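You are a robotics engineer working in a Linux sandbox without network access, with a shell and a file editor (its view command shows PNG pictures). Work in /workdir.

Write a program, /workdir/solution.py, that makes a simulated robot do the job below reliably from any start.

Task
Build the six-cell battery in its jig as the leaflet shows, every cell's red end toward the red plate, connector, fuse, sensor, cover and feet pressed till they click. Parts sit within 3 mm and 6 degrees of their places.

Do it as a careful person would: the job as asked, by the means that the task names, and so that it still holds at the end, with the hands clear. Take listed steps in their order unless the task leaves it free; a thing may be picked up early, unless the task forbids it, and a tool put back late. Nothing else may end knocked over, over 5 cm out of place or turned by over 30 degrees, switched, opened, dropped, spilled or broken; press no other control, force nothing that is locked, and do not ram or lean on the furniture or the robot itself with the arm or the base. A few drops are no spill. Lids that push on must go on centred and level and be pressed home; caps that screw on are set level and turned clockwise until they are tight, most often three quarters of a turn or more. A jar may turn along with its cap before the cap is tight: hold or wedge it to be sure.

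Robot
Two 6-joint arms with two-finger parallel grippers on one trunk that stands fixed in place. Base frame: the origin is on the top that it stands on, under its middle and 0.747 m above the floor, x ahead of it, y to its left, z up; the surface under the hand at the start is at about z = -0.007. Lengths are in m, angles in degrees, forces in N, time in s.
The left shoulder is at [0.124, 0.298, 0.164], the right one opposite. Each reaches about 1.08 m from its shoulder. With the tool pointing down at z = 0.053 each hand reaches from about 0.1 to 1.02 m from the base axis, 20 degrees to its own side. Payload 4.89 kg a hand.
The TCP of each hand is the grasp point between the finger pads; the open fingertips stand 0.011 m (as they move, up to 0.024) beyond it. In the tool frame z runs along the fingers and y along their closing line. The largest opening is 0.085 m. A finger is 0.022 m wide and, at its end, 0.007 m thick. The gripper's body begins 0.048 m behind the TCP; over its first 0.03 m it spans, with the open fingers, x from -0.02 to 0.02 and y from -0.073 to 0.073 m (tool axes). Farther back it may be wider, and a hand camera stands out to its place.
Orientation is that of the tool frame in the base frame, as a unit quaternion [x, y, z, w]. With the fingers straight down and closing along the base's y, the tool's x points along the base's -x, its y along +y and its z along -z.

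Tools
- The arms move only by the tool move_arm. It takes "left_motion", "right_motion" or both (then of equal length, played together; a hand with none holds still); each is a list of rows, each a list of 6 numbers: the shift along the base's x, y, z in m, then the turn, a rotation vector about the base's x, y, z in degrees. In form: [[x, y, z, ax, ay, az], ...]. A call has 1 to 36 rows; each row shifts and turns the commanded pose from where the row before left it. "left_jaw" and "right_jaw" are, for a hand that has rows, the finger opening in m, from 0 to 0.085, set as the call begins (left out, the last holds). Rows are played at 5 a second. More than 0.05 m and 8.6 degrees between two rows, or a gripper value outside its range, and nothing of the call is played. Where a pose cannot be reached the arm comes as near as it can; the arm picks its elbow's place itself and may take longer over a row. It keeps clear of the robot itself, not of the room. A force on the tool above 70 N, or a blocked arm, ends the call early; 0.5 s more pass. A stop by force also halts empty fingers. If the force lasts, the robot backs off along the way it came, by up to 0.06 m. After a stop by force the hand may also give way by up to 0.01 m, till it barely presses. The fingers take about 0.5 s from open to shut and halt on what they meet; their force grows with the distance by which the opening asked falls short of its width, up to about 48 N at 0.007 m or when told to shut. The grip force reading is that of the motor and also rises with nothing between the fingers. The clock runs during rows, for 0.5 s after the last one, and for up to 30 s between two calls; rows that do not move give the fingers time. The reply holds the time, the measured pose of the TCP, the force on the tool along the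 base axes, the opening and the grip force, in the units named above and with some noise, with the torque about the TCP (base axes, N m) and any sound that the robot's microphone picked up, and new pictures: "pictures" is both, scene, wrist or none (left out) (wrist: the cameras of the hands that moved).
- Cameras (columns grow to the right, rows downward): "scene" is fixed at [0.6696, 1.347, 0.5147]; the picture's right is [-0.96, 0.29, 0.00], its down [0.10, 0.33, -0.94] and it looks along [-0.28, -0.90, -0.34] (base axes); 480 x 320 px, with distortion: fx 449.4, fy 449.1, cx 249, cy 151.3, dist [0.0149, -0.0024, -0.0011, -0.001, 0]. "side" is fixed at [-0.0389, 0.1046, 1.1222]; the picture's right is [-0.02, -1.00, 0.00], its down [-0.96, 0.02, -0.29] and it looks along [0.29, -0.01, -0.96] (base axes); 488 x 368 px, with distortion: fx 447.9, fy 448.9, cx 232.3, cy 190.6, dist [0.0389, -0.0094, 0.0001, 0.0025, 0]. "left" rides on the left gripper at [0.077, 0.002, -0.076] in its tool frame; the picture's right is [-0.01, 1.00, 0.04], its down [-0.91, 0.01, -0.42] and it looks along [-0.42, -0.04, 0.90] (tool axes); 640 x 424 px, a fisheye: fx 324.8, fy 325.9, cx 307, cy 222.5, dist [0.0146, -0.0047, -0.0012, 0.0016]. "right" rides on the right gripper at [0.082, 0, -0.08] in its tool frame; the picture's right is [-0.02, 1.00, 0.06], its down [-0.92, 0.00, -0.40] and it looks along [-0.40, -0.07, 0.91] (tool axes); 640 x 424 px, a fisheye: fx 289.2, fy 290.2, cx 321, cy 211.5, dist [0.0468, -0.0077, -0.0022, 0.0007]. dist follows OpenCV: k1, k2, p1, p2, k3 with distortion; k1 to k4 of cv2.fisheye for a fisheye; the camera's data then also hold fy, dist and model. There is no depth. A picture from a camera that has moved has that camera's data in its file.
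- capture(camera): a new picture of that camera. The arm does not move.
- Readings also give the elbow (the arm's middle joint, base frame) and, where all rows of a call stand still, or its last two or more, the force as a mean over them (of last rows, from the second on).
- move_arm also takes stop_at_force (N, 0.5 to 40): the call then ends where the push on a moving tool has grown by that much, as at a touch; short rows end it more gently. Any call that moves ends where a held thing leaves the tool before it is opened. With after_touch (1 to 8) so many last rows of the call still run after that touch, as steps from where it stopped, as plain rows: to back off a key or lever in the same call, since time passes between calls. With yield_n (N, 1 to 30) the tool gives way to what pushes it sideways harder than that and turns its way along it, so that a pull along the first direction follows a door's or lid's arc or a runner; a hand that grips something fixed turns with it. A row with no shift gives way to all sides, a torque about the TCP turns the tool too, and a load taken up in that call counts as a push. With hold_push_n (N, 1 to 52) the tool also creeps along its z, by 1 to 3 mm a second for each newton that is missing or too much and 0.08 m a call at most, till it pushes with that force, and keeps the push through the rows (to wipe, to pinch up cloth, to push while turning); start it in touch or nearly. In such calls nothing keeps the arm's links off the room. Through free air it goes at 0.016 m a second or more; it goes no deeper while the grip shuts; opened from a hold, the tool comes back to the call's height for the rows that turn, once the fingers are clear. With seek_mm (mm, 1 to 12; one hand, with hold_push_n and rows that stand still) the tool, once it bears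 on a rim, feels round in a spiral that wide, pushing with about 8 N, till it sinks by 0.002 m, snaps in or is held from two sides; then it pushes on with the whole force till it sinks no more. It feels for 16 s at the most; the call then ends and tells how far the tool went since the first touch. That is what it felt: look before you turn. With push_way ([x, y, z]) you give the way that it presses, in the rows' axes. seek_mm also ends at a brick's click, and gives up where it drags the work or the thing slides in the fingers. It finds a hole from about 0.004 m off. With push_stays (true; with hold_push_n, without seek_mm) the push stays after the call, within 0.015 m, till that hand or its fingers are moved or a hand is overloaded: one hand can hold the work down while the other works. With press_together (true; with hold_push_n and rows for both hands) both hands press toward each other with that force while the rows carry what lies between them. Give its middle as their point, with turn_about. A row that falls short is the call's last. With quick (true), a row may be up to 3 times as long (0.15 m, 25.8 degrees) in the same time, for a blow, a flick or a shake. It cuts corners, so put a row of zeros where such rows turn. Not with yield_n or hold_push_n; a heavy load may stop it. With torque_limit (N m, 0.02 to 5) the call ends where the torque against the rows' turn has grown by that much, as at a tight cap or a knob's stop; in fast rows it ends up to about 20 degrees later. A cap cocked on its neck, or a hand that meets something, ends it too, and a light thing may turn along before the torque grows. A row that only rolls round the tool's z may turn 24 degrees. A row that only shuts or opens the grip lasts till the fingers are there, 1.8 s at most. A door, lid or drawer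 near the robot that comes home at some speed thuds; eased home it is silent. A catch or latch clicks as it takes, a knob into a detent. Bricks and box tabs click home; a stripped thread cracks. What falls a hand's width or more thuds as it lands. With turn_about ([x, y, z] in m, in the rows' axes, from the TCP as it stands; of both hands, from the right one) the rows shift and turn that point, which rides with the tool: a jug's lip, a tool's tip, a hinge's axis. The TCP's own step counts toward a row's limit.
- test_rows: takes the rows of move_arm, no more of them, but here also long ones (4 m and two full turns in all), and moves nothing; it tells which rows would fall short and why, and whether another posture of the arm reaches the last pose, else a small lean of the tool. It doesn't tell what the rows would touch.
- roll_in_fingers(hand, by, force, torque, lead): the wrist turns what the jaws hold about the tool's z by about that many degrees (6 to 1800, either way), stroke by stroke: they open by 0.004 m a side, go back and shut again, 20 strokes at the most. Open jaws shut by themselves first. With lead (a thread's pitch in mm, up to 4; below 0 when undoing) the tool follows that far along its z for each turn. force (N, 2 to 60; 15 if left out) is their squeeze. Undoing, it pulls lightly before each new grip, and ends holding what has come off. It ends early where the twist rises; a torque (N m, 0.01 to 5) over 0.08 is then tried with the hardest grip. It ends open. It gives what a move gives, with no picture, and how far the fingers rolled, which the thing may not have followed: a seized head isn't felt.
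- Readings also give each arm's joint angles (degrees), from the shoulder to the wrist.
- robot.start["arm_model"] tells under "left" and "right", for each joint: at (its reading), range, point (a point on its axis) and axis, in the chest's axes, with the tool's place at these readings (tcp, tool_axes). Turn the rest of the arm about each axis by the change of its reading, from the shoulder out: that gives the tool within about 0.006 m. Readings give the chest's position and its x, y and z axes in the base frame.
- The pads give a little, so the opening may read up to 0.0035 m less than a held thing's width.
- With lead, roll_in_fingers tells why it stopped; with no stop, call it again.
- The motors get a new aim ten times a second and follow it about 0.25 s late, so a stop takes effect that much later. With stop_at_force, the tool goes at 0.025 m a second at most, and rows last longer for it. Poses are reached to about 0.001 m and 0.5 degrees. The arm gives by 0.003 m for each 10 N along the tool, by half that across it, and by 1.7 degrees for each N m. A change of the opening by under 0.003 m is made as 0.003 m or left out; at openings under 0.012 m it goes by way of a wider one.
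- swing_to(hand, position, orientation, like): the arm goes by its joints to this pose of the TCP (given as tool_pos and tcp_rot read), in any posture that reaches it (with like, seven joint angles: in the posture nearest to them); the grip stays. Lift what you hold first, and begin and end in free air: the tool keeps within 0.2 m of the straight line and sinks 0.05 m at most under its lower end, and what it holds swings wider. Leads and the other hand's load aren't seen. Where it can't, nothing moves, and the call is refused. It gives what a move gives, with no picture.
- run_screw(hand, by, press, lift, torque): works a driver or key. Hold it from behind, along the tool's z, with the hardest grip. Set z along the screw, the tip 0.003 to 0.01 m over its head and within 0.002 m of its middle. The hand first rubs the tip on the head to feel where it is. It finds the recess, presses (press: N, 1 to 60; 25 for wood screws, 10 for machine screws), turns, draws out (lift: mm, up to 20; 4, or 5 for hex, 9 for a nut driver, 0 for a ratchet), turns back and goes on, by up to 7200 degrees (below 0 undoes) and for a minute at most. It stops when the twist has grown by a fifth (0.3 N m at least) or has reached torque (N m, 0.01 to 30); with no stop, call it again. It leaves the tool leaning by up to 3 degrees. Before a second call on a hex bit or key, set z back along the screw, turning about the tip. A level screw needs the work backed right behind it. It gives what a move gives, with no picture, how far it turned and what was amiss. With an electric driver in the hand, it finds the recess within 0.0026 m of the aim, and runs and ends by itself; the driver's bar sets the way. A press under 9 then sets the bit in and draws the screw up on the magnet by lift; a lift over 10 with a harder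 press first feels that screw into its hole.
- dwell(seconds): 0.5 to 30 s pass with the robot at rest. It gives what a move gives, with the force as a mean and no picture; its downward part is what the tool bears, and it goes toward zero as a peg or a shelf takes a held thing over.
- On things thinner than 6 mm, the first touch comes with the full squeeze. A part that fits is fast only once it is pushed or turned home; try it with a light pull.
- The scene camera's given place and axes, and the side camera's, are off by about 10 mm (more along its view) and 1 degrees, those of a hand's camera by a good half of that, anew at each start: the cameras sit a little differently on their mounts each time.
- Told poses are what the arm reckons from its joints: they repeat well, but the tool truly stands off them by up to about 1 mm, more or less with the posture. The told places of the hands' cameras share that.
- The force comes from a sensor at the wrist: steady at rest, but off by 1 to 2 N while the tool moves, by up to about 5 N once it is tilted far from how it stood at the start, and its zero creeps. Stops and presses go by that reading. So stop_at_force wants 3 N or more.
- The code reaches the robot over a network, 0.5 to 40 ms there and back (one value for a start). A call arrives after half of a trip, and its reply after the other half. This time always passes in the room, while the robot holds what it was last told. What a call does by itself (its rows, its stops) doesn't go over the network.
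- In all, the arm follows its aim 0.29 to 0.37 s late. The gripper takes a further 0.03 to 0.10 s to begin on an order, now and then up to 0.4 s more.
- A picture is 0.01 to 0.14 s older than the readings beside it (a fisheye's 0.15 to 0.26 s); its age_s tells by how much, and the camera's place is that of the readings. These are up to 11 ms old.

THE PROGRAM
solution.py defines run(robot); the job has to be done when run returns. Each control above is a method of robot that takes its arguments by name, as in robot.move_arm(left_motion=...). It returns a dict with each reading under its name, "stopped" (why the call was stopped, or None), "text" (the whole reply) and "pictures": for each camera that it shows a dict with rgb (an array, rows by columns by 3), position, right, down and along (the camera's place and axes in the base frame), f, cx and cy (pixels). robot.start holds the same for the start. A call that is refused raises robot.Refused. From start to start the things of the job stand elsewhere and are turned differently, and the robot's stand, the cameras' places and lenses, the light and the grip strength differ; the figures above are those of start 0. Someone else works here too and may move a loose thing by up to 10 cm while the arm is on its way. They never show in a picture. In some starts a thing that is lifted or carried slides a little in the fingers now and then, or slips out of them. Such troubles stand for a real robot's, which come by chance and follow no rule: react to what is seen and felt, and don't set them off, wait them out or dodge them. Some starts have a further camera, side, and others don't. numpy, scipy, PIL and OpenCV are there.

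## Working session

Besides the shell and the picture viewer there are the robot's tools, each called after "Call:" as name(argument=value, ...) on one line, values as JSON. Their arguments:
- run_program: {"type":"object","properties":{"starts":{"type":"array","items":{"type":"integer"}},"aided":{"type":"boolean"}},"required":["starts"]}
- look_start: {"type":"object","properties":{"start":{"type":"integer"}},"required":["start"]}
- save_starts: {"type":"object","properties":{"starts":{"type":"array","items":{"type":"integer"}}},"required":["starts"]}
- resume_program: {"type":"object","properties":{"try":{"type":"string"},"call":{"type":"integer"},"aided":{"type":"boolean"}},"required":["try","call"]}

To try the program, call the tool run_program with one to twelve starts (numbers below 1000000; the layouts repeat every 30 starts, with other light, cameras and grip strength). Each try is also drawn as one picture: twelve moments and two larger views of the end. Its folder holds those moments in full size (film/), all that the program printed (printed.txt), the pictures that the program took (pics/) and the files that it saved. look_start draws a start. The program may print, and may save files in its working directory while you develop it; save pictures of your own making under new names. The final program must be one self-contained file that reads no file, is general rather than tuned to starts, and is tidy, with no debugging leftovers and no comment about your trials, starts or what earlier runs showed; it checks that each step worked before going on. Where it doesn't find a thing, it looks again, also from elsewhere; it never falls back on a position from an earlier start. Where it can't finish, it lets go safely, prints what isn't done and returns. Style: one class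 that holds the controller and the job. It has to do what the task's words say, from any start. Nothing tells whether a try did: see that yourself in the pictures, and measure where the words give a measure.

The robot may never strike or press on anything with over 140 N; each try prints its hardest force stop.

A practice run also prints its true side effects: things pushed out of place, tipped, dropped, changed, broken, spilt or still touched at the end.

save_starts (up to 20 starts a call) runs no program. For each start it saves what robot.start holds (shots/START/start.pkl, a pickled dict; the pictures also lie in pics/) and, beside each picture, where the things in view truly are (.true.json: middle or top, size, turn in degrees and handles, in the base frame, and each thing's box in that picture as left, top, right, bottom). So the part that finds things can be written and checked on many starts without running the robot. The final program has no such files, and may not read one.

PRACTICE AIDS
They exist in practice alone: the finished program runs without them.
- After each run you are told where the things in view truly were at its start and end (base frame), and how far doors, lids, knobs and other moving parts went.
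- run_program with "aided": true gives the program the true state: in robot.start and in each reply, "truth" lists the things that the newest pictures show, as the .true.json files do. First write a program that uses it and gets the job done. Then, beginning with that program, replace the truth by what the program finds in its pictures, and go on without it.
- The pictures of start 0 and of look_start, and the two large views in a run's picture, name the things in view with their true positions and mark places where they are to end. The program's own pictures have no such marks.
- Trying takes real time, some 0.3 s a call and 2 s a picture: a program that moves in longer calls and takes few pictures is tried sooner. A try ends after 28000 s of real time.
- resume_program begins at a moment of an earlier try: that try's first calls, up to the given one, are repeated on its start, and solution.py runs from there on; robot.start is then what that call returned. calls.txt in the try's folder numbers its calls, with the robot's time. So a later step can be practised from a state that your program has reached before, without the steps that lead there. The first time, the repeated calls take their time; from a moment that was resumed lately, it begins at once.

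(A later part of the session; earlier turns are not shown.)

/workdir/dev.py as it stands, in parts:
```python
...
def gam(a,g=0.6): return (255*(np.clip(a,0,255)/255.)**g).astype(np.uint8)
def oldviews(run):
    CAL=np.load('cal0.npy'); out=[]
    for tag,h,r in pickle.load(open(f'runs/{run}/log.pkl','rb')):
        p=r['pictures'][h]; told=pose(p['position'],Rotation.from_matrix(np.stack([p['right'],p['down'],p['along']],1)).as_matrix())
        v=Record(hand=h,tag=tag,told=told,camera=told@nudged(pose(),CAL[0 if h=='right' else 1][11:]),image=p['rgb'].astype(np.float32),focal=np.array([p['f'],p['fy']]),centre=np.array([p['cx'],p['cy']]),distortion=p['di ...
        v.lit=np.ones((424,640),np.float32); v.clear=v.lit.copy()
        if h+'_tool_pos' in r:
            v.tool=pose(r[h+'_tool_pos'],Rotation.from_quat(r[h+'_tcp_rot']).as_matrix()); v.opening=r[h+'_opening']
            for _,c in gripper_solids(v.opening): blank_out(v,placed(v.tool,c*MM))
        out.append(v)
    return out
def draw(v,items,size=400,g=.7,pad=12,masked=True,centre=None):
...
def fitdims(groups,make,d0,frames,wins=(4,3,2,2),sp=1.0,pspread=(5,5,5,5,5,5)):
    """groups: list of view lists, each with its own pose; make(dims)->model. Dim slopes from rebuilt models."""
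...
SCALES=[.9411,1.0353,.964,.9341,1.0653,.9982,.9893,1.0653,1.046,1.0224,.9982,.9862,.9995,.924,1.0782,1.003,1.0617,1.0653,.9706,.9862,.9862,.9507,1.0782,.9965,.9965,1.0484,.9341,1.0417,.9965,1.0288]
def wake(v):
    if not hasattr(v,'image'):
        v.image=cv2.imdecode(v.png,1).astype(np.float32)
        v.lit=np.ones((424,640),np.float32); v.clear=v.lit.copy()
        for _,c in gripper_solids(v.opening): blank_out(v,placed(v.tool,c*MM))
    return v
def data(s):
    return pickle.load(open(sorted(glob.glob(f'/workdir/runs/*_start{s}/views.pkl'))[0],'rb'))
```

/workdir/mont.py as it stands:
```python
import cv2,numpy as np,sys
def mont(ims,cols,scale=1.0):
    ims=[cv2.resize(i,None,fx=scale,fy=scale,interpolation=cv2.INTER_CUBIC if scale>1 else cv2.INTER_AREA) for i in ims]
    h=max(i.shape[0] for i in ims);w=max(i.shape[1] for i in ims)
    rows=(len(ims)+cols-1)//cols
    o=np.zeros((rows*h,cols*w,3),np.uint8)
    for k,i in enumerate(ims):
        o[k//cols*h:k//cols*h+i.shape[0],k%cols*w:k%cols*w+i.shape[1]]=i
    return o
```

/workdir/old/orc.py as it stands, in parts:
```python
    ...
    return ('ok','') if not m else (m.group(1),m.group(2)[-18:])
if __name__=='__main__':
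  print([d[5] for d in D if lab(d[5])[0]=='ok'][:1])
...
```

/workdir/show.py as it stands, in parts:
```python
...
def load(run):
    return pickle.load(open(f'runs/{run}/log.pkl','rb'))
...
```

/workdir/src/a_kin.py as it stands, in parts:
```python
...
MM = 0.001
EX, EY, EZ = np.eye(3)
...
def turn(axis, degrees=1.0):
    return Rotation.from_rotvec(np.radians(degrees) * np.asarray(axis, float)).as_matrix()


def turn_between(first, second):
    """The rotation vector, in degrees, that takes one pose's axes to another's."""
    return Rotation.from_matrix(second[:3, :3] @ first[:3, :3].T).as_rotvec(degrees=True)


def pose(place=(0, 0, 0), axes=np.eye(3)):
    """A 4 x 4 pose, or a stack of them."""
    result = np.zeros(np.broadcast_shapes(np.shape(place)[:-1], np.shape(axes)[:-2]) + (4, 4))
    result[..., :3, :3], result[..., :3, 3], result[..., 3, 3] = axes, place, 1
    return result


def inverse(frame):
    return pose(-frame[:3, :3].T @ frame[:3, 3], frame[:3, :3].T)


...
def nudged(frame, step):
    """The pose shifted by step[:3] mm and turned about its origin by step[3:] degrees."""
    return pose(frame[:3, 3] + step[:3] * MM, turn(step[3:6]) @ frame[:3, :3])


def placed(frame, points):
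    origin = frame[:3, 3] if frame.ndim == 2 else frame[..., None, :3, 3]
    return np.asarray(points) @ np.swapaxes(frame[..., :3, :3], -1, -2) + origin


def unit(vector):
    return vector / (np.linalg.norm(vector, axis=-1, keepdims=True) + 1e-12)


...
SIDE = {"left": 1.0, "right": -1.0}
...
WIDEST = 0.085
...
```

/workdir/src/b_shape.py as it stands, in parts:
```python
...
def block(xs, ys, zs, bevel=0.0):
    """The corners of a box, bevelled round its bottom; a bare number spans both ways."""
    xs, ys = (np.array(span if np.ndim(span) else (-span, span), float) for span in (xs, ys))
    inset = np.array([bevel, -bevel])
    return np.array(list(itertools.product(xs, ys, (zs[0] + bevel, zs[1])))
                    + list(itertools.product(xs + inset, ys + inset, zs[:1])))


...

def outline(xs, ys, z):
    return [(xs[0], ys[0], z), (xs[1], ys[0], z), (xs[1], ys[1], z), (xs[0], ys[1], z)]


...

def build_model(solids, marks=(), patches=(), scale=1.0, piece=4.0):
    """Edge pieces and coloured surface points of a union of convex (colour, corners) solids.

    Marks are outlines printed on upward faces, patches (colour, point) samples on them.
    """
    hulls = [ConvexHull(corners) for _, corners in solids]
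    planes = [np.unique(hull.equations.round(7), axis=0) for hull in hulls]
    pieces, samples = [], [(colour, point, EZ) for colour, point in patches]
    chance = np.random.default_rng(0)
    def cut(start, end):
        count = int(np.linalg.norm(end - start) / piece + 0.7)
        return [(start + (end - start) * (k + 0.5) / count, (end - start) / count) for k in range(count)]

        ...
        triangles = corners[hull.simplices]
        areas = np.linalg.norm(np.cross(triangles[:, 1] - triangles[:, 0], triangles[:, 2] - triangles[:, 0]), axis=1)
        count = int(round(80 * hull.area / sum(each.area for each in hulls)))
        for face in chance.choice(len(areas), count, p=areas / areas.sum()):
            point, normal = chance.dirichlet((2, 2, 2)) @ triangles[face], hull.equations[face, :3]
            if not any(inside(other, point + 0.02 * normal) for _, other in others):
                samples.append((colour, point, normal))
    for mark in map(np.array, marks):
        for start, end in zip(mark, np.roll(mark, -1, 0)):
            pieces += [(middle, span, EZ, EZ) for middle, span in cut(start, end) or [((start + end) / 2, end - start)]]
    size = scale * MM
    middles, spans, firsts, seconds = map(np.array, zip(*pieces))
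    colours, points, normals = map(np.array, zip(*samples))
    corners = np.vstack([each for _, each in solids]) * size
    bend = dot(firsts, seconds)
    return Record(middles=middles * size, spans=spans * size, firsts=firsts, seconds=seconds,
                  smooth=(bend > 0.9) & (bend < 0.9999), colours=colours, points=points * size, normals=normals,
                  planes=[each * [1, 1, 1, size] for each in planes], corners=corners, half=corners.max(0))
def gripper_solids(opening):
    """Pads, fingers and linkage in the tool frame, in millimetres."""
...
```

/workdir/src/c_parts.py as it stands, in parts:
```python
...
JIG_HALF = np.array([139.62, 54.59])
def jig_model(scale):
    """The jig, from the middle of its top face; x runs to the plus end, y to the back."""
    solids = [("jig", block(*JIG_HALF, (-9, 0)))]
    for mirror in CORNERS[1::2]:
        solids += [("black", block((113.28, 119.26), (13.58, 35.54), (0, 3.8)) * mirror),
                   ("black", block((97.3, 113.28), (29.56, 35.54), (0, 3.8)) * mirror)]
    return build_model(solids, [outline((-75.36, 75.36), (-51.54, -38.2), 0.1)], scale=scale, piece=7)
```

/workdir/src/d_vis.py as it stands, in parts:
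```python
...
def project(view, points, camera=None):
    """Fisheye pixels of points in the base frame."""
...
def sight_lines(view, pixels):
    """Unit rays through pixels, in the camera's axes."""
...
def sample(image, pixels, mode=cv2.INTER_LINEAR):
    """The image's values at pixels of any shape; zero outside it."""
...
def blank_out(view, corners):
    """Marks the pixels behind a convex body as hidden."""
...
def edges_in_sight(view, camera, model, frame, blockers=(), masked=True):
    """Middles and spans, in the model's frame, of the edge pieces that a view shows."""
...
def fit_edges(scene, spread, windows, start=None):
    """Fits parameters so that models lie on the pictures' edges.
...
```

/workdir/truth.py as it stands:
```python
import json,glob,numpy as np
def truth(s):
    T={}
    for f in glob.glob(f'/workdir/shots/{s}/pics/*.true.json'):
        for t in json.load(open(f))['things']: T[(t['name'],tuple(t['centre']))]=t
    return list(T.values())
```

View /workdir/v/a.png

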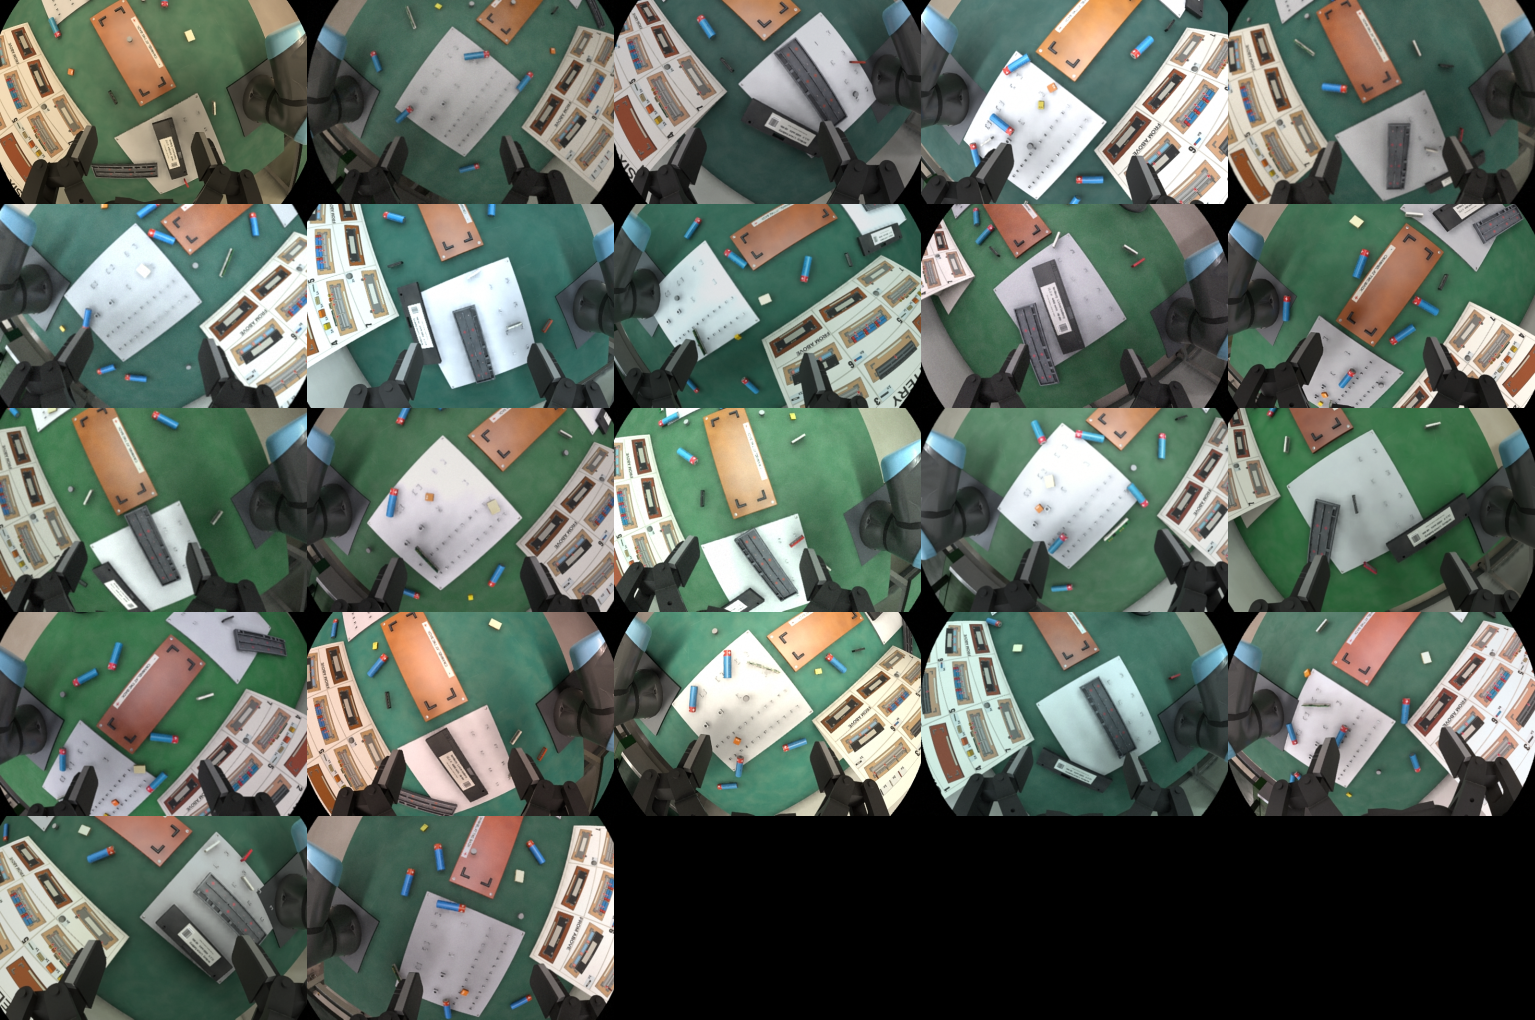

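```bash
cd /workdir && cat > t1.py <<'E'
from dev import *
for s in (30,31,32,33,34,35,36,37,38,40,41):
    jig,vs=data(s)
    for h in SIDE:
        w=[wake(v) for v in vs if v.hand==h and v.tag in('survey','jig')]; v=w[0]
        mx=np.mean([v.image.mean(2) for v in w],0); px=np.stack(np.meshgrid(np.arange(640),np.arange(424)),-1); r=np.linalg.norm(px-v.centre,axis=2).astype(int)
        prof=np.bincount(r.ravel(),mx.ravel())/np.bincount(r.ravel()); R=np.argmax(prof<15)
        ang=np.degrees(np.arccos(sight_lines(v,v.centre+[R,0])[2]))
        F=[];T=[];P=[]
        for v in w:
            pts=np.array([[10,sg*y,z] for sg in (1,-1) for y in np.linspace(48,62,10) for z in np.linspace(-45,-32,10)])*MM
            F.append(sample(cv2.blur(v.image,(3,3)),project(v,placed(v.tool,pts))).mean(0))
            im=cv2.blur(v.image,(3,3)); pts=placed(jig,np.array([[-.311*SIDE[h]+a,.037+b,0] for a in np.linspace(-.1,.1,20) for b in np.linspace(-.1,.1,20)]))
            c=sample(im,project(v,pts)); c=c[(c.max(1)<250)&(c.min(1)>110)]
            T.append(np.median(c,0) if len(c)>30 else [np.nan]*3)
        F=np.array(F);T=np.array(T); lf=np.log(F[:,[0,2]]/F[:,[1]]); lt=np.log(T[:,[0,2]]/T[:,[1]])
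        print(s,h[0],'f %d R %d ang %.1f'%(v.focal[0],R,ang),placed(inverse(v.tool),v.told[:3,3]).round(3)*1000,'fing',F[:,1].min().round(),F[:,1].max().round(),lf.mean(0),lf.std(0),'tray-fing',np.nanmean(lt-lf,0),np.nanstd(lt,0))
E
python t1.py
```

```text
30 l f 307 R 346 ang 64.4 [ 85.  -4. -79.] fing 28.0 43.0 [ 0.07 -0.27] [0.04 0.03] tray-fing [-0.01  0.12] [0. 0.]
30 r f 301 R 337 ang 64.4 [ 84.   6. -76.] fing 19.0 30.0 [ 0.   -0.09] [0.02 0.03] tray-fing [0.01 0.08] [0.   0.01]
31 l f 319 R 340 ang 64.4 [ 77.   6. -76.] fing 35.0 48.0 [-0.03 -0.03] [0.05 0.02] tray-fing [0.03 0.06] [0. 0.]
31 r f 323 R 372 ang 64.4 [ 75.   3. -73.] fing 19.0 28.0 [-0.03 -0.02] [0.04 0.02] tray-fing [0.01 0.04] [0.01 0.  ]
32 l f 315 R 346 ang 64.6 [ 86.  -6. -78.] fing 30.0 45.0 [ 0.   -0.09] [0.03 0.03] tray-fing [0.   0.08] [0. 0.]
32 r f 308 R 365 ang 64.6 [ 82.   7. -75.] fing 32.0 44.0 [-0.05 -0.01] [0.01 0.01] tray-fing [-0.04  0.05] [0.07 0.02]
33 l f 322 R 371 ang 64.5 [ 78.  -1. -79.] fing 53.0 93.0 [-0.15 -0.01] [0.1  0.03] tray-fing [0.05 0.07] [0.02 0.02]
33 r f 318 R 347 ang 64.4 [ 81.   7. -74.] fing 26.0 45.0 [-0.13 -0.07] [0.03 0.03] tray-fing [0.04 0.08] [0.01 0.  ]
34 l f 294 R 337 ang 64.5 [ 80.  -5. -77.] fing 17.0 30.0 [0.05 0.01] [0.01 0.02] tray-fing [-0.03  0.04] [0. 0.]
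34 r f 309 R 359 ang 64.4 [ 80.   1. -80.] fing 19.0 37.0 [ 0.04 -0.05] [0.01 0.02] tray-fing [-0.02  0.06] [0. 0.]
35 l f 321 R 376 ang 64.5 [ 78.   4. -80.] fing 27.0 54.0 [-0.09 -0.09] [0.04 0.03] tray-fing [0.05 0.09] [0. 0.]
35 r f 335 R 363 ang 64.5 [ 78.  -5. -74.] fing 39.0 111.0 [-0.04 -0.08] [0.08 0.05] tray-fing [0.04 0.09] [0.01 0.02]
36 l f 322 R 358 ang 64.5 [ 79.   0. -79.] fing 21.0 41.0 [-0.1  -0.08] [0.02 0.02] tray-fing [0.01 0.05] [0.01 0.01]
36 r f 311 R 352 ang 64.5 [ 77.  -4. -76.] fing 33.0 59.0 [-0.08 -0.04] [0.04 0.03] tray-fing [0.05 0.06] [0.01 0.02]
37 l f 309 R 355 ang 64.4 [ 77.  -6. -74.] fing 30.0 74.0 [-0.1  -0.13] [0.08 0.05] tray-fing [0.02 0.11] [0. 0.]
37 r f 309 R 353 ang 64.4 [ 87.   3. -80.] fing 23.0 30.0 [-0.02 -0.04] [0.03 0.02] tray-fing [0.01 0.1 ] [0. 0.]
38 l f 317 R 341 ang 64.4 [ 80.  -5. -76.] fing 19.0 46.0 [ 0.14 -0.11] [0.02 0.04] tray-fing [-0.03  0.09] [0.02 0.  ]
38 r f 300 R 338 ang 64.3 [ 84.  -5. -75.] fing 22.0 58.0 [ 0.05 -0.12] [0.01 0.02] tray-fing [-0.06  0.1 ] [0.1  0.04]
40 l f 296 R 334 ang 64.4 [ 79.   1. -79.] fing 21.0 34.0 [-0.19 -0.02] [0.01 0.01] tray-fing [0.04 0.02] [0. 0.]
40 r f 300 R 332 ang 64.4 [ 75.   2. -75.] fing 35.0 56.0 [ 0.03 -0.05] [0.02 0.02] tray-fing [-0.    0.07] [0.01 0.01]
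41 l f 332 R 370 ang 64.4 [ 76.  -3. -78.] fing 26.0 46.0 [-0.02 -0.11] [0.01 0.02] tray-fing [-0.01  0.09] [0.01 0.01]
41 r f 323 R 359 ang 64.4 [ 86.  -5. -77.] fing 21.0 34.0 [ 0.02 -0.07] [0.04 0.03] tray-fing [-0.    0.12] [0.01 0.01]
```

```bash
cd /workdir && python - <<'E'
s=open('dev.py').read()
s=s.replace("""        v.lit=np.ones((424,640),np.float32); v.clear=v.lit.copy()
        for _,c in gripper_solids(v.opening): blank_out(v,placed(v.tool,c*MM))
    return v""","""        v.lit=cv2.circle(np.zeros((424,640),np.float32),tuple(v.centre.astype(int)),int(np.linalg.norm(project(v,turn(EY,63)@EZ,pose())-v.centre)),1,-1); v.lit[:4]=v.lit[-4:]=0; v.lit[:,:4]=v.lit[:,-4:]=0; v.clear=v.lit.copy()
        for _,c in gripper_solids(v.opening): blank_out(v,placed(v.tool,c*MM))
    return v""")
s+="DS=(30,31,32,33,34,35,36,37,38,40,41)\n"
open('dev.py','w').write(s)
E
cat > cal.py <<'E'
from dev import *
import copy
def scaled(frame,k): return frame*[k,k,k,1]
M=jig_model(1.0); OUT=build_model([("jig",block(*JIG_HALF,(-9,0)))],piece=7); OUT.smooth[:]=True
def calibrate(w,jig):
    pts=np.array([[10,sg*y,z] for sg in (1,-1) for y in np.linspace(48,62,10) for z in np.linspace(-45,-32,10)])*MM
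    wb=np.median([np.median(sample(cv2.blur(v.image,(3,3)),project(v,placed(v.tool,pts))),0) for v in w],0); wb=wb[1]/wb
    rough=[]
    for v in w:
        u=copy.copy(v); im=cv2.blur(v.image,(3,3))*wb; u.image=np.repeat((2000*np.clip((im[...,0]-im[...,1])/(im[...,0]+im[...,1]+5),-.09,-.01))[...,None],3,2).astype(np.float32); rough.append(u)
    def scene(views,model): return lambda p:[(v,v.told@nudged(pose(),p[:6]),model,scaled(nudged(jig,p[6:12]),1+p[12]/100),(),True) for v in views]
    sp=[4,4,4,.7,.7,.7,10,10,10,.3,.3,3,8]
    p,s0=fit_edges(scene(rough,OUT),sp,(28,20,12,6))
    q,s1=fit_edges(scene(w,M),sp,(4,3,2,2),p)
    return p,q,s1
if __name__=='__main__':
  C={}
  for s in DS:
    jig,vs=data(s)
    for h in SIDE:
        t=time.time(); w=[wake(v) for v in vs if v.hand==h and v.tag=='jig']
        p,q,s1=calibrate(w,jig); C[s,h]=(nudged(pose(),q[:6]),nudged(jig,q[6:12]),1+q[12]/100)
        print(s,h[0],q[:12],'%.4f'%((1+q[12]/100)/SCALES[s%30]),s1,'%.1f'%np.abs(p-q).max())
  print(time.time()-t); pickle.dump(C,open('cal.pkl','wb'))
E
python cal.py
```

```text
30 l [ 3.04 -2.17 -3.72 -0.13 -0.48  0.07  0.05  5.41 -1.74 -0.22 -0.04 -0.85] 1.0020 [0.81 0.9  0.92 0.9  0.79] 0.8
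30 r [ 2.48 -1.34 -6.14  0.75  0.29  0.24 -0.67  5.52 -1.14 -0.13 -0.04 -0.4 ] 0.9946 [0.82 0.93 0.91 0.91 0.81] 1.3
31 l [ 5.48 -0.7   7.98 -1.02  0.02  0.7  -3.43  3.24  6.29  0.    0.03  0.18] 1.0033 [0.88 0.88 0.91 0.92 0.76] 2.5
31 r [-1.61 -0.3   2.21 -0.25 -0.03 -0.12 -3.84  3.32  5.52 -0.06 -0.    0.48] 0.9932 [0.89 0.85 0.91 0.9  0.79] 2.8
32 l [ 0.23 -0.19  3.52  0.11  0.01 -0.34  0.02 -0.4  -0.91  0.04 -0.01 -0.09] 0.9938 [0.88 0.9  0.93 0.9  0.71] 1.8
32 r [-1.42  3.55  6.29 -0.8   0.15 -0.14 -0.13 -0.43 -0.94  0.1  -0.03  0.24] 0.9928 [0.91 0.92 0.93 0.93 0.76] 3.3
33 l [-8.27 -4.76  1.16 -0.29 -0.57  0.26  1.88 -4.38  0.78 -0.05 -0.02 -2.04] 0.9911 [0.83 0.92 0.9  0.88 0.78] 1.8
33 r [ 2.25 -2.46 -1.27 -0.08  0.23  0.12  2.16 -4.27  1.4   0.02 -0.01 -1.34] 0.9928 [0.88 0.93 0.93 0.92 0.87] 3.0
34 l [-1.91  0.39 -6.39 -0.15 -0.36  0.21  0.05  6.13  3.88  0.12 -0.05 -0.  ] 0.9879 [0.89 0.88 0.93 0.93 0.83] 1.2
34 r [ 4.95  6.07  1.26 -0.02 -0.18 -0.1   0.44  6.35  3.   -0.01 -0.1   0.11] 1.0003 [0.91 0.9  0.89 0.91 0.87] 3.2
35 l [ 9.22 -3.51 -5.12 -0.11  0.24  0.39 -9.24  4.16  2.34 -0.11 -0.04  0.87] 0.9888 [0.88 0.86 0.93 0.9  0.74] 1.3
35 r [  1.9   -6.49   6.09  -0.01   0.28   0.52 -10.12   4.46   1.6   -0.13  -0.02   0.9 ] 0.9919 [0.86 0.81 0.86 0.89 0.77] 1.4
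36 l [ 5.43  5.81 -3.01 -0.15 -0.33  0.11  0.2   5.5   5.51  0.01 -0.2   0.46] 0.9804 [0.86 0.82 0.89 0.9  0.81] 2.5
36 r [-3.26 -1.35  6.89 -0.15 -0.12  0.68 -0.79  5.49  4.83 -0.09  0.24  0.57] 0.9839 [0.79 0.75 0.84 0.85 0.71] 4.5
37 l [-2.69 -2.36  7.22 -0.26  0.25  0.94 -5.14  5.43 -3.03  0.01 -0.   -0.62] 1.0026 [0.89 0.9  0.91 0.92 0.8 ] 1.3
37 r [-0.14  1.73  5.21 -0.18 -0.45  0.15 -4.97  5.23 -2.4  -0.06 -0.04  0.14] 0.9858 [0.92 0.9  0.94 0.88] 4.5
38 l [ 1.43  0.82 -1.39  0.15 -0.64 -0.2  -0.01 -6.38 -2.73 -0.01 -0.17 -0.34] 0.9925 [0.83 0.88 0.88 0.87 0.78] 1.1
38 r [-0.18  3.63  4.22  0.35 -0.03 -0.08  0.54 -6.32 -3.52  0.1  -0.13  0.22] 0.9868 [0.8  0.84 0.85 0.83 0.81] 1.6
40 l [-0.4  -1.42 -7.43 -0.32  0.26  0.14 -1.71 -4.66 -2.68  0.01 -0.08 -0.92] 0.9892 [0.93 0.9  0.92 0.94 0.84] 1.8
40 r [-6.62  0.98  1.28 -0.06  0.1  -0.02 -1.82 -4.18 -3.25 -0.04 -0.07 -0.58] 0.9881 [0.84 0.92 0.92 0.92 0.76] 1.9
41 l [ 0.84  4.74 17.41  0.12 -0.38  0.42  1.56 -3.77 -0.62  0.07 -0.09 -1.72] 0.9970 [0.88 0.89 0.87 0.85 0.78] 3.7
41 r [-4.42  2.41  6.11 -0.34 -0.02  0.2   1.21 -3.02 -0.73  0.18 -0.15 -1.23] 0.9950 [0.89 0.89 0.92 0.91 0.85] 2.3
0.15035271644592285
```

```bash
cd /workdir && cat > cal2.py <<'E'
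from cal import *
C=pickle.load(open('cal.pkl','rb')); D={}
for s in DS:
    _,vs=data(s)
    for h in SIDE:
        m,jig,k=C[s,h]
        w=[wake(v) for v in vs if v.hand==h and np.linalg.norm((v.told-jig)[:2,3])<.3]
        for v in w: v.camera=v.told@m
        w=[v for v in w if len(edges_in_sight(v,v.camera,M,scaled(jig,k))[0])>80]
        def scene(views): return lambda p:[(v,v.told@nudged(m,p[:6]),M,scaled(nudged(jig,p[6:12]),k+p[12]/100),(),True) for v in views]
        sp=[9,9,9,2,2,2,10,10,10,.3,.3,3,8]
        w1=[v for v in w if v.tag in('jig','survey')]
        p,s0=fit_edges(scene(w1),sp,(4,3,2,2))
        q,s1=fit_edges(scene(w),sp,(3,2,2),p)
        D[s,h]=(nudged(m,q[:6]),nudged(jig,q[6:12]),k+q[12]/100)
        e=[]
        for v in w:
            if np.linalg.norm((v.told-jig)[:3,3])<.25:
                r,_=fit_edges(lambda p:[(v,v.told@D[s,h][0],M,scaled(nudged(D[s,h][1],p),D[s,h][2]),(),True)],[3,3,3,.3,.3,.3],(2,2)); e.append(r)
        print(s,h[0],len(w1),len(w),p[:3],q[:3],'%.4f %.4f'%((k+p[12]/100)/SCALES[s%30],(k+q[12]/100)/SCALES[s%30]),'z %.1f'%(D[s,h][1][2,3]*1000),'sup %.2f'%s1.mean(),'perview sd',np.std(e,0))
pickle.dump(D,open('cal2.pkl','wb'))
E
python cal2.py
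```

```text
30 l 9 17 [-1.1  -0.92  0.24] [-0.6  -0.19 -0.44] 0.9998 1.0015 z 3.1 sup 0.82 perview sd [0.21 0.22 0.37 0.11 0.1  0.05]
30 r 7 12 [ 0.11  0.31 -1.73] [ 0.24  0.65 -1.16] 1.0033 1.0041 z 2.2 sup 0.82 perview sd [0.14 0.14 0.16 0.07 0.05 0.03]
31 l 8 14 [-0.54 -0.31  0.6 ] [-0.41  0.02  0.22] 0.9995 1.0012 z 10.4 sup 0.83 perview sd [0.19 0.24 0.35 0.05 0.11 0.07]
31 r 8 13 [-0.88 -0.02 -1.67] [-0.54 -0.18 -1.42] 0.9995 1.0007 z 9.7 sup 0.83 perview sd [0.1  0.16 0.35 0.14 0.05 0.08]
32 l 8 13 [-0.67  0.6  -1.13] [-0.43  0.54 -1.08] 1.0004 1.0007 z 2.9 sup 0.79 perview sd [0.09 0.17 0.16 0.05 0.03 0.05]
32 r 7 13 [ 0.24  0.18 -1.25] [ 0.21  0.11 -1.31] 0.9997 1.0000 z 3.1 sup 0.77 perview sd [0.21 0.11 0.28 0.04 0.06 0.05]
33 l 8 12 [-0.81  0.08 -0.68] [-0.9  -0.02 -0.78] 0.9950 0.9954 z 4.8 sup 0.80 perview sd [0.21 0.2  0.31 0.08 0.05 0.05]
33 r 8 16 [ 0.01 -0.07 -0.93] [ 0.08  0.06 -0.83] 0.9970 0.9970 z 5.5 sup 0.84 perview sd [0.22 0.13 0.19 0.06 0.07 0.05]
34 l 6 10 [ 0.24  0.46 -2.82] [ 0.24  0.55 -3.2 ] 1.0010 1.0033 z 8.1 sup 0.87 perview sd [0.08 0.14 0.16 0.05 0.06 0.06]
34 r 8 16 [-0.16 -0.24 -1.06] [-0.17 -0.1  -1.53] 1.0038 1.0033 z 8.2 sup 0.84 perview sd [0.14 0.3  0.31 0.07 0.07 0.06]
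35 l 8 13 [-0.68 -0.01 -2.31] [-0.7   0.36 -2.31] 1.0000 1.0007 z 6.3 sup 0.79 perview sd [0.29 0.36 0.52 0.03 0.05 0.06]
35 r 7 11 [-0.75  0.13 -2.31] [-0.83  0.06 -2.26] 1.0019 1.0023 z 6.1 sup 0.80 perview sd [0.18 0.23 0.56 0.14 0.1  0.08]
36 l 9 15 [-0.91  0.22 -4.08] [-0.92 -0.   -3.86] 1.0005 1.0005 z 9.5 sup 0.82 perview sd [0.23 0.23 0.42 0.09 0.09 0.06]
36 r 7 10 [-0.02  0.3  -2.68] [ 0.18  0.27 -2.6 ] 0.9982 1.0005 z 8.3 sup 0.76 perview sd [0.29 0.39 0.47 0.19 0.14 0.07]
37 l 6 6 [-0.29 -0.13  0.79] [-0.29 -0.13  0.79] 0.9986 0.9986 z 0.9 sup 0.88 perview sd [0.07 0.17 0.18 0.04 0.06 0.06]
37 r 8 20 [-0.36  0.8  -2.89] [-0.17  0.26 -2.1 ] 0.9984 0.9990 z 1.2 sup 0.80 perview sd [0.22 0.3  0.5  0.07 0.09 0.07]
38 l 8 11 [-1.09  0.13 -1.33] [-0.76  0.28 -1.11] 0.9993 0.9988 z 1.3 sup 0.83 perview sd [0.17 0.09 0.3  0.07 0.09 0.08]
38 r 7 14 [ 0.16  0.05 -2.07] [-0.03 -0.07 -2.49] 0.9977 0.9988 z 0.8 sup 0.81 perview sd [0.25 0.23 0.44 0.06 0.04 0.07]
40 l 8 9 [-0.59  0.18 -2.33] [-0.61  0.28 -2.64] 1.0011 1.0024 z 1.3 sup 0.86 perview sd [0.04 0.19 0.13 0.05 0.04 0.04]
40 r 9 18 [-0.73  0.2  -2.48] [-0.88  0.4  -2.46] 0.9998 1.0013 z 0.8 sup 0.80 perview sd [0.36 0.36 0.63 0.08 0.06 0.08]
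41 l 8 14 [-0.25 -0.41  0.08] [-0.12 -0.1  -0.24] 0.9955 0.9987 z 3.3 sup 0.81 perview sd [0.24 0.37 0.42 0.06 0.05 0.06]
41 r 8 18 [ 0.72 -0.16  0.37] [ 0.76  0.2  -0.41] 0.9937 0.9978 z 3.3 sup 0.82 perview sd [0.24 0.16 0.41 0.04 0.04 0.05]
```

```bash
cd /workdir && cat > g4.py <<'E'
from dev import *
import copy
D=pickle.load(open('cal2.pkl','rb')); G=[]
for s in DS:
    _,vs=data(s)
    for h in SIDE:
        w=[wake(v) for v in vs if v.hand==h and v.tag in('jig','survey')]
        u=copy.copy(w[0]); u.image=np.mean([v.image for v in w],0); u.clear=u.lit
        cs=np.array([inverse(v.tool)@v.told for v in w]); u.camera=pose(cs[:,:3,3].mean(0),Rotation.from_matrix(cs[:,:3,:3]).mean().as_matrix())@D[s,h][0]; G.append([u])
print(cs[:,:3,3].std(0)*1000,np.std([turn_between(cs[0],c) for c in cs],0),[g[0].opening for g in G])
pickle.dump(G,open('pads.pkl','wb'))
def mk(d):
    sol=[]
    for s in (1,-1):
        sol+=[('rub',block((d[5],10.9),(d[0],d[0]+.5),(d[6],d[7]))*[1,s,1]),('pad',block((10.8,d[8]),(d[1],d[2]),(d[3],d[4]))*[1,s,1])]
    m=build_model(sol,piece=3)
    x,y,z=(m.middles/MM).T; y=np.abs(y)
    keep=((x>d[8]-.01))|((y<d[0]+.01)&(x<8)&(z>-20))
    for k in ('middles','spans','firsts','seconds','smooth'): setattr(m,k,getattr(m,k)[keep])
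    m.planes=m.planes[:1]
    return m
d,F=fitdims(G,mk,[42.65,43.9,50.1,-27,8.8,-11,-27,8.8,11],[pose()]*len(G),(3,2,2,2),sp=[1,1,1,1,1,1,.01,1,.001],pspread=(.4,.4,.4,.05,.05,.05))
print(np.array([f[:3,3]*1000 for f in F]).T)
m=mk(d); one=build_model([('a',block(11,(42,50),(-27,9)))])
cv2.imwrite('v/a.png',mont([draw(G[i][0],[(m,F[i])],520,centre=(one,F[i]),pad=60,g=.5) for i in (0,5,8)],3))
E
python g4.py
```

```text
[0.13 0.12 0.11] [0.06 0.08 0.04] [0.0851, 0.0851, 0.0852, 0.0852, 0.0852, 0.0852, 0.0852, 0.0852, 0.0852, 0.0852, 0.0852, 0.0852, 0.0852, 0.0852, 0.0851, 0.0851, 0.0853, 0.0853, 0.0852, 0.0852, 0.0853, 0.0853]
mad 0.11797528432736877 dims [ 42.82  44.22  49.38 -26.61   7.78 -11.03 -27.    11.01  11.  ]
[[ 0.28 -0.31  0.12  0.02 -0.15 -0.09  0.07 -0.07 -0.03 -0.01 -0.03  0.43 -0.08  0.58 -0.14 -0.27 -0.   -0.    0.23 -0.07 -0.16 -0.14]
 [ 0.31 -0.11  0.19 -0.04  0.25  0.32  0.25  0.02  0.14  0.1  -0.17 -0.11  0.04  0.37  0.    0.13  0.03  0.22 -0.15  0.32 -0.02  0.33]
 [-0.12 -0.57 -0.46  0.39 -0.19  0.42  0.68  0.06 -0.03  0.53 -0.56  0.15 -0.58  0.5  -0.04 -0.05 -0.44  0.29 -0.1   0.3  -0.33  0.4 ]]
```

View /workdir/v/a.png

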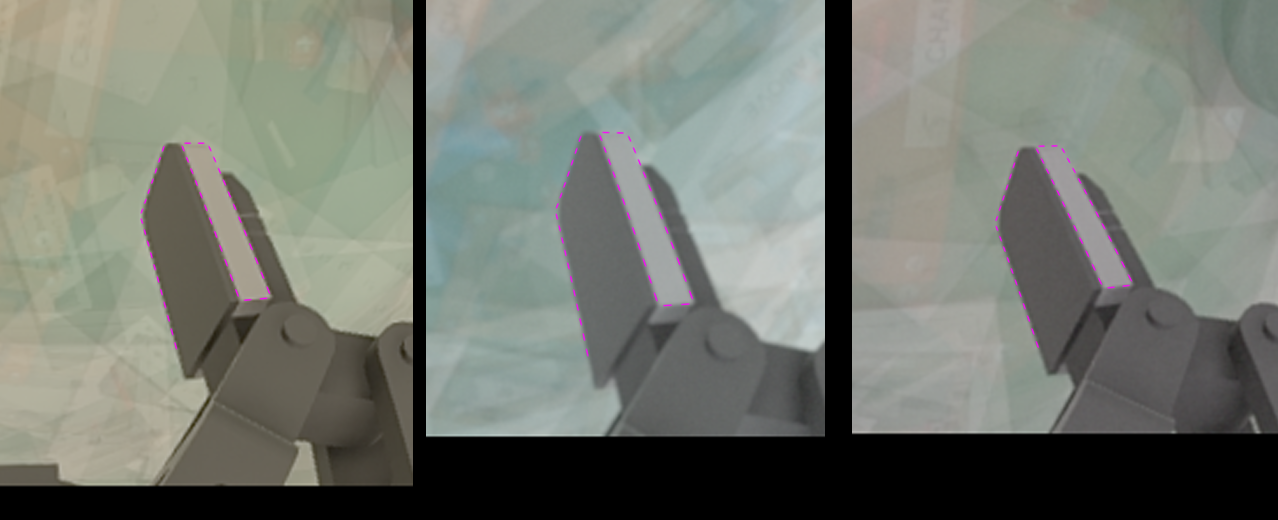

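```bash
cd /workdir
python - <<'E'
s=open('src/b_shape.py').read()
s=s.replace('''def outline(xs, ys, z):
    return [(xs[0], ys[0], z), (xs[1], ys[0], z), (xs[1], ys[1], z), (xs[0], ys[1], z)]
''','''def outline(xs, ys, z):
    return np.array([(xs[i], ys[k], z) for i, k in ((0, 0), (1, 0), (1, 1), (0, 1), (0, 0))])
''')
s=s.replace("scale=1.0, piece=4.0):","scale=1.0, piece=4.0, facing=EZ):")
s=s.replace('''        for start, end in zip(mark, np.roll(mark, -1, 0)):
            pieces += [(middle, span, EZ, EZ) for middle, span in cut(start, end) or [((start + end) / 2, end - start)]]''','''        for start, end in zip(mark, mark[1:]):
            pieces += [(*each, facing, facing) for each in cut(start, end) or [((start + end) / 2, end - start)]]''')
s+='''

def pad_model():
    """The lines that the hand camera sees on the pads of the open fingers."""
    lines = [np.roll(outline((44.22, 49.38), (-26.61, 7.78), 11), 1, axis=1),
             np.array([(8, 42.82, 11.01), (-11.03, 42.82, 11.01), (-11.03, 42.82, -20)])]
    return build_model(gripper_solids(WIDEST)[-1:], [line * [1, side, 1] for line in lines for side in (1, -1)], facing=EX)
'''
open('src/b_shape.py','w').write(s)
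s=open('dev.py').read()
s+='''def cdata(s):
    """calibrated views; returns jigs per hand, scale, views"""
    m,j,k=pickle.load(open('/workdir/cal3.pkl','rb'))[s]; vs=data(s)[1]
    for v in vs: v.camera=v.told@m[v.hand]
    return j,k,vs
def crop(v,p,r,size=200,g=.8):
    """pinhole view of a ball of radius r round p, upright"""
    z=unit(p-v.camera[:3,3]); x=unit(np.cross(z,EZ)); y=np.cross(z,x); a=np.linspace(-r,r,size)
    return gam(sample(wake(v).image,project(v,p+a[None,:,None]*x+a[:,None,None]*y),cv2.INTER_CUBIC)[:,:,::-1],g).copy()
def closeups(s,name):
    j,k,vs=cdata(s); G={}
    for v in vs:
        if v.tag[0]==name or (len(v.tag)==2 and name in v.tag[0]): G.setdefault(v.tag,[]).append(v)
    return [(min([t for t in w[0].truth if t['name']==tag[0]] or [dict(centre=tag[1],tilt=-1,yaw=0,name=tag[0])],key=lambda t:np.linalg.norm(np.subtract(t['centre'],tag[1]))),w) for tag,w in G.items()]
'''
open('dev.py','w').write(s)
E
cat > cal3.py <<'E'
from cal import *
C=pickle.load(open('cal.pkl','rb')); D={}; PM=pad_model()
for s in DS:
    _,vs=data(s); W={};U={}; t=time.time()
    for h in SIDE:
        m,jig,k=C[s,h]
        w=[wake(v) for v in vs if v.hand==h and v.tag in('jig','survey')]
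        for v in w: v.camera=v.told@m
        W[h]=[v for v in w if len(edges_in_sight(v,v.camera,M,scaled(jig,k))[0])>80 and np.linalg.norm((v.told-jig)[:2,3])<.3]
        u=copy.copy(w[0]); u.image=np.mean([v.image for v in w],0); cs=np.array([inverse(v.tool)@v.told for v in w]); u.told=pose(cs[:,:3,3].mean(0),Rotation.from_matrix(cs[:,:3,:3]).mean().as_matrix()); U[h]=u
    def scene(p):
        out=[]
        for h,q in zip(SIDE,p[:24].reshape(2,12)):
            m=nudged(C[s,h][0],q[:6]); J=scaled(nudged(C[s,h][1],q[6:]),k+p[24]/100)
            out+=[(v,v.told@m,M,J,(),True) for v in W[h]]+[(U[h],U[h].told@m,PM,pose(),(),False)]*10
        return out
    p,s1=fit_edges(scene,[9,9,9,2,2,2,10,10,10,.3,.3,3]*2+[8],(5,4,3,2,2))
    D[s]=({h:nudged(C[s,h][0],q[:6]) for h,q in zip(SIDE,p[:24].reshape(2,12))},{h:nudged(C[s,h][1],q[6:]) for h,q in zip(SIDE,p[:24].reshape(2,12))},k+p[24]/100)
    tz=np.min([t['foot_top_z'][0] for t in vs[0].truth])
    print(s,'%.4f'%(D[s][2]/SCALES[s%30]),'table',[round(D[s][1][h][2,3]*1000-9*D[s][2],1) for h in SIDE],tz*1000,s1[-1].round(2),s1.min().round(2),'%.1f'%(time.time()-t))
pickle.dump(D,open('cal3.pkl','wb'))
E
python cal3.py; cat > t1.py <<'E'
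from dev import *
ims=[]
for name,r in (('link plate',.024),('plus plate',.024),('board',.045),('connector',.02),('fuse',.015),('sensor',.014)):
    row=[crop(w[-1],np.array(t['centre']),r,190) for s in DS[1:9] for t,w in closeups(s,name)[:1]]
    ims+=row+[row[0]*0]*(8-len(row))
cv2.imwrite('v/a.png',mont(ims,8))
E
python t1.py
```

```text
30 0.9996 table [np.float64(-5.5), np.float64(-6.0)] -7.0 0.77 0.71 0.6
31 0.9996 table [np.float64(1.0), np.float64(0.9)] -1.0 0.92 0.76 0.5
32 1.0001 table [np.float64(-5.8), np.float64(-5.2)] -9.0 0.84 0.34 0.5
33 0.9967 table [np.float64(-3.3), np.float64(-2.8)] -5.0 0.9 0.62 0.5
34 1.0026 table [np.float64(-2.2), np.float64(-2.1)] -5.0 0.63 0.63 0.5
35 0.9997 table [np.float64(-3.0), np.float64(-2.4)] -6.0 0.93 0.66 0.5
36 0.9958 table [np.float64(-0.3), np.float64(0.8)] -5.0 0.87 0.6 0.5
37 0.9983 table [np.float64(-8.6), np.float64(-8.4)] -11.0 0.92 0.74 0.4
38 0.9971 table [np.float64(-8.3), np.float64(-9.3)] -9.0 0.68 0.68 0.5
40 0.9979 table [np.float64(-8.4), np.float64(-8.9)] -13.0 0.62 0.55 0.5
41 0.9956 table [np.float64(-5.3), np.float64(-4.8)] -7.0 0.92 0.73 0.5
```

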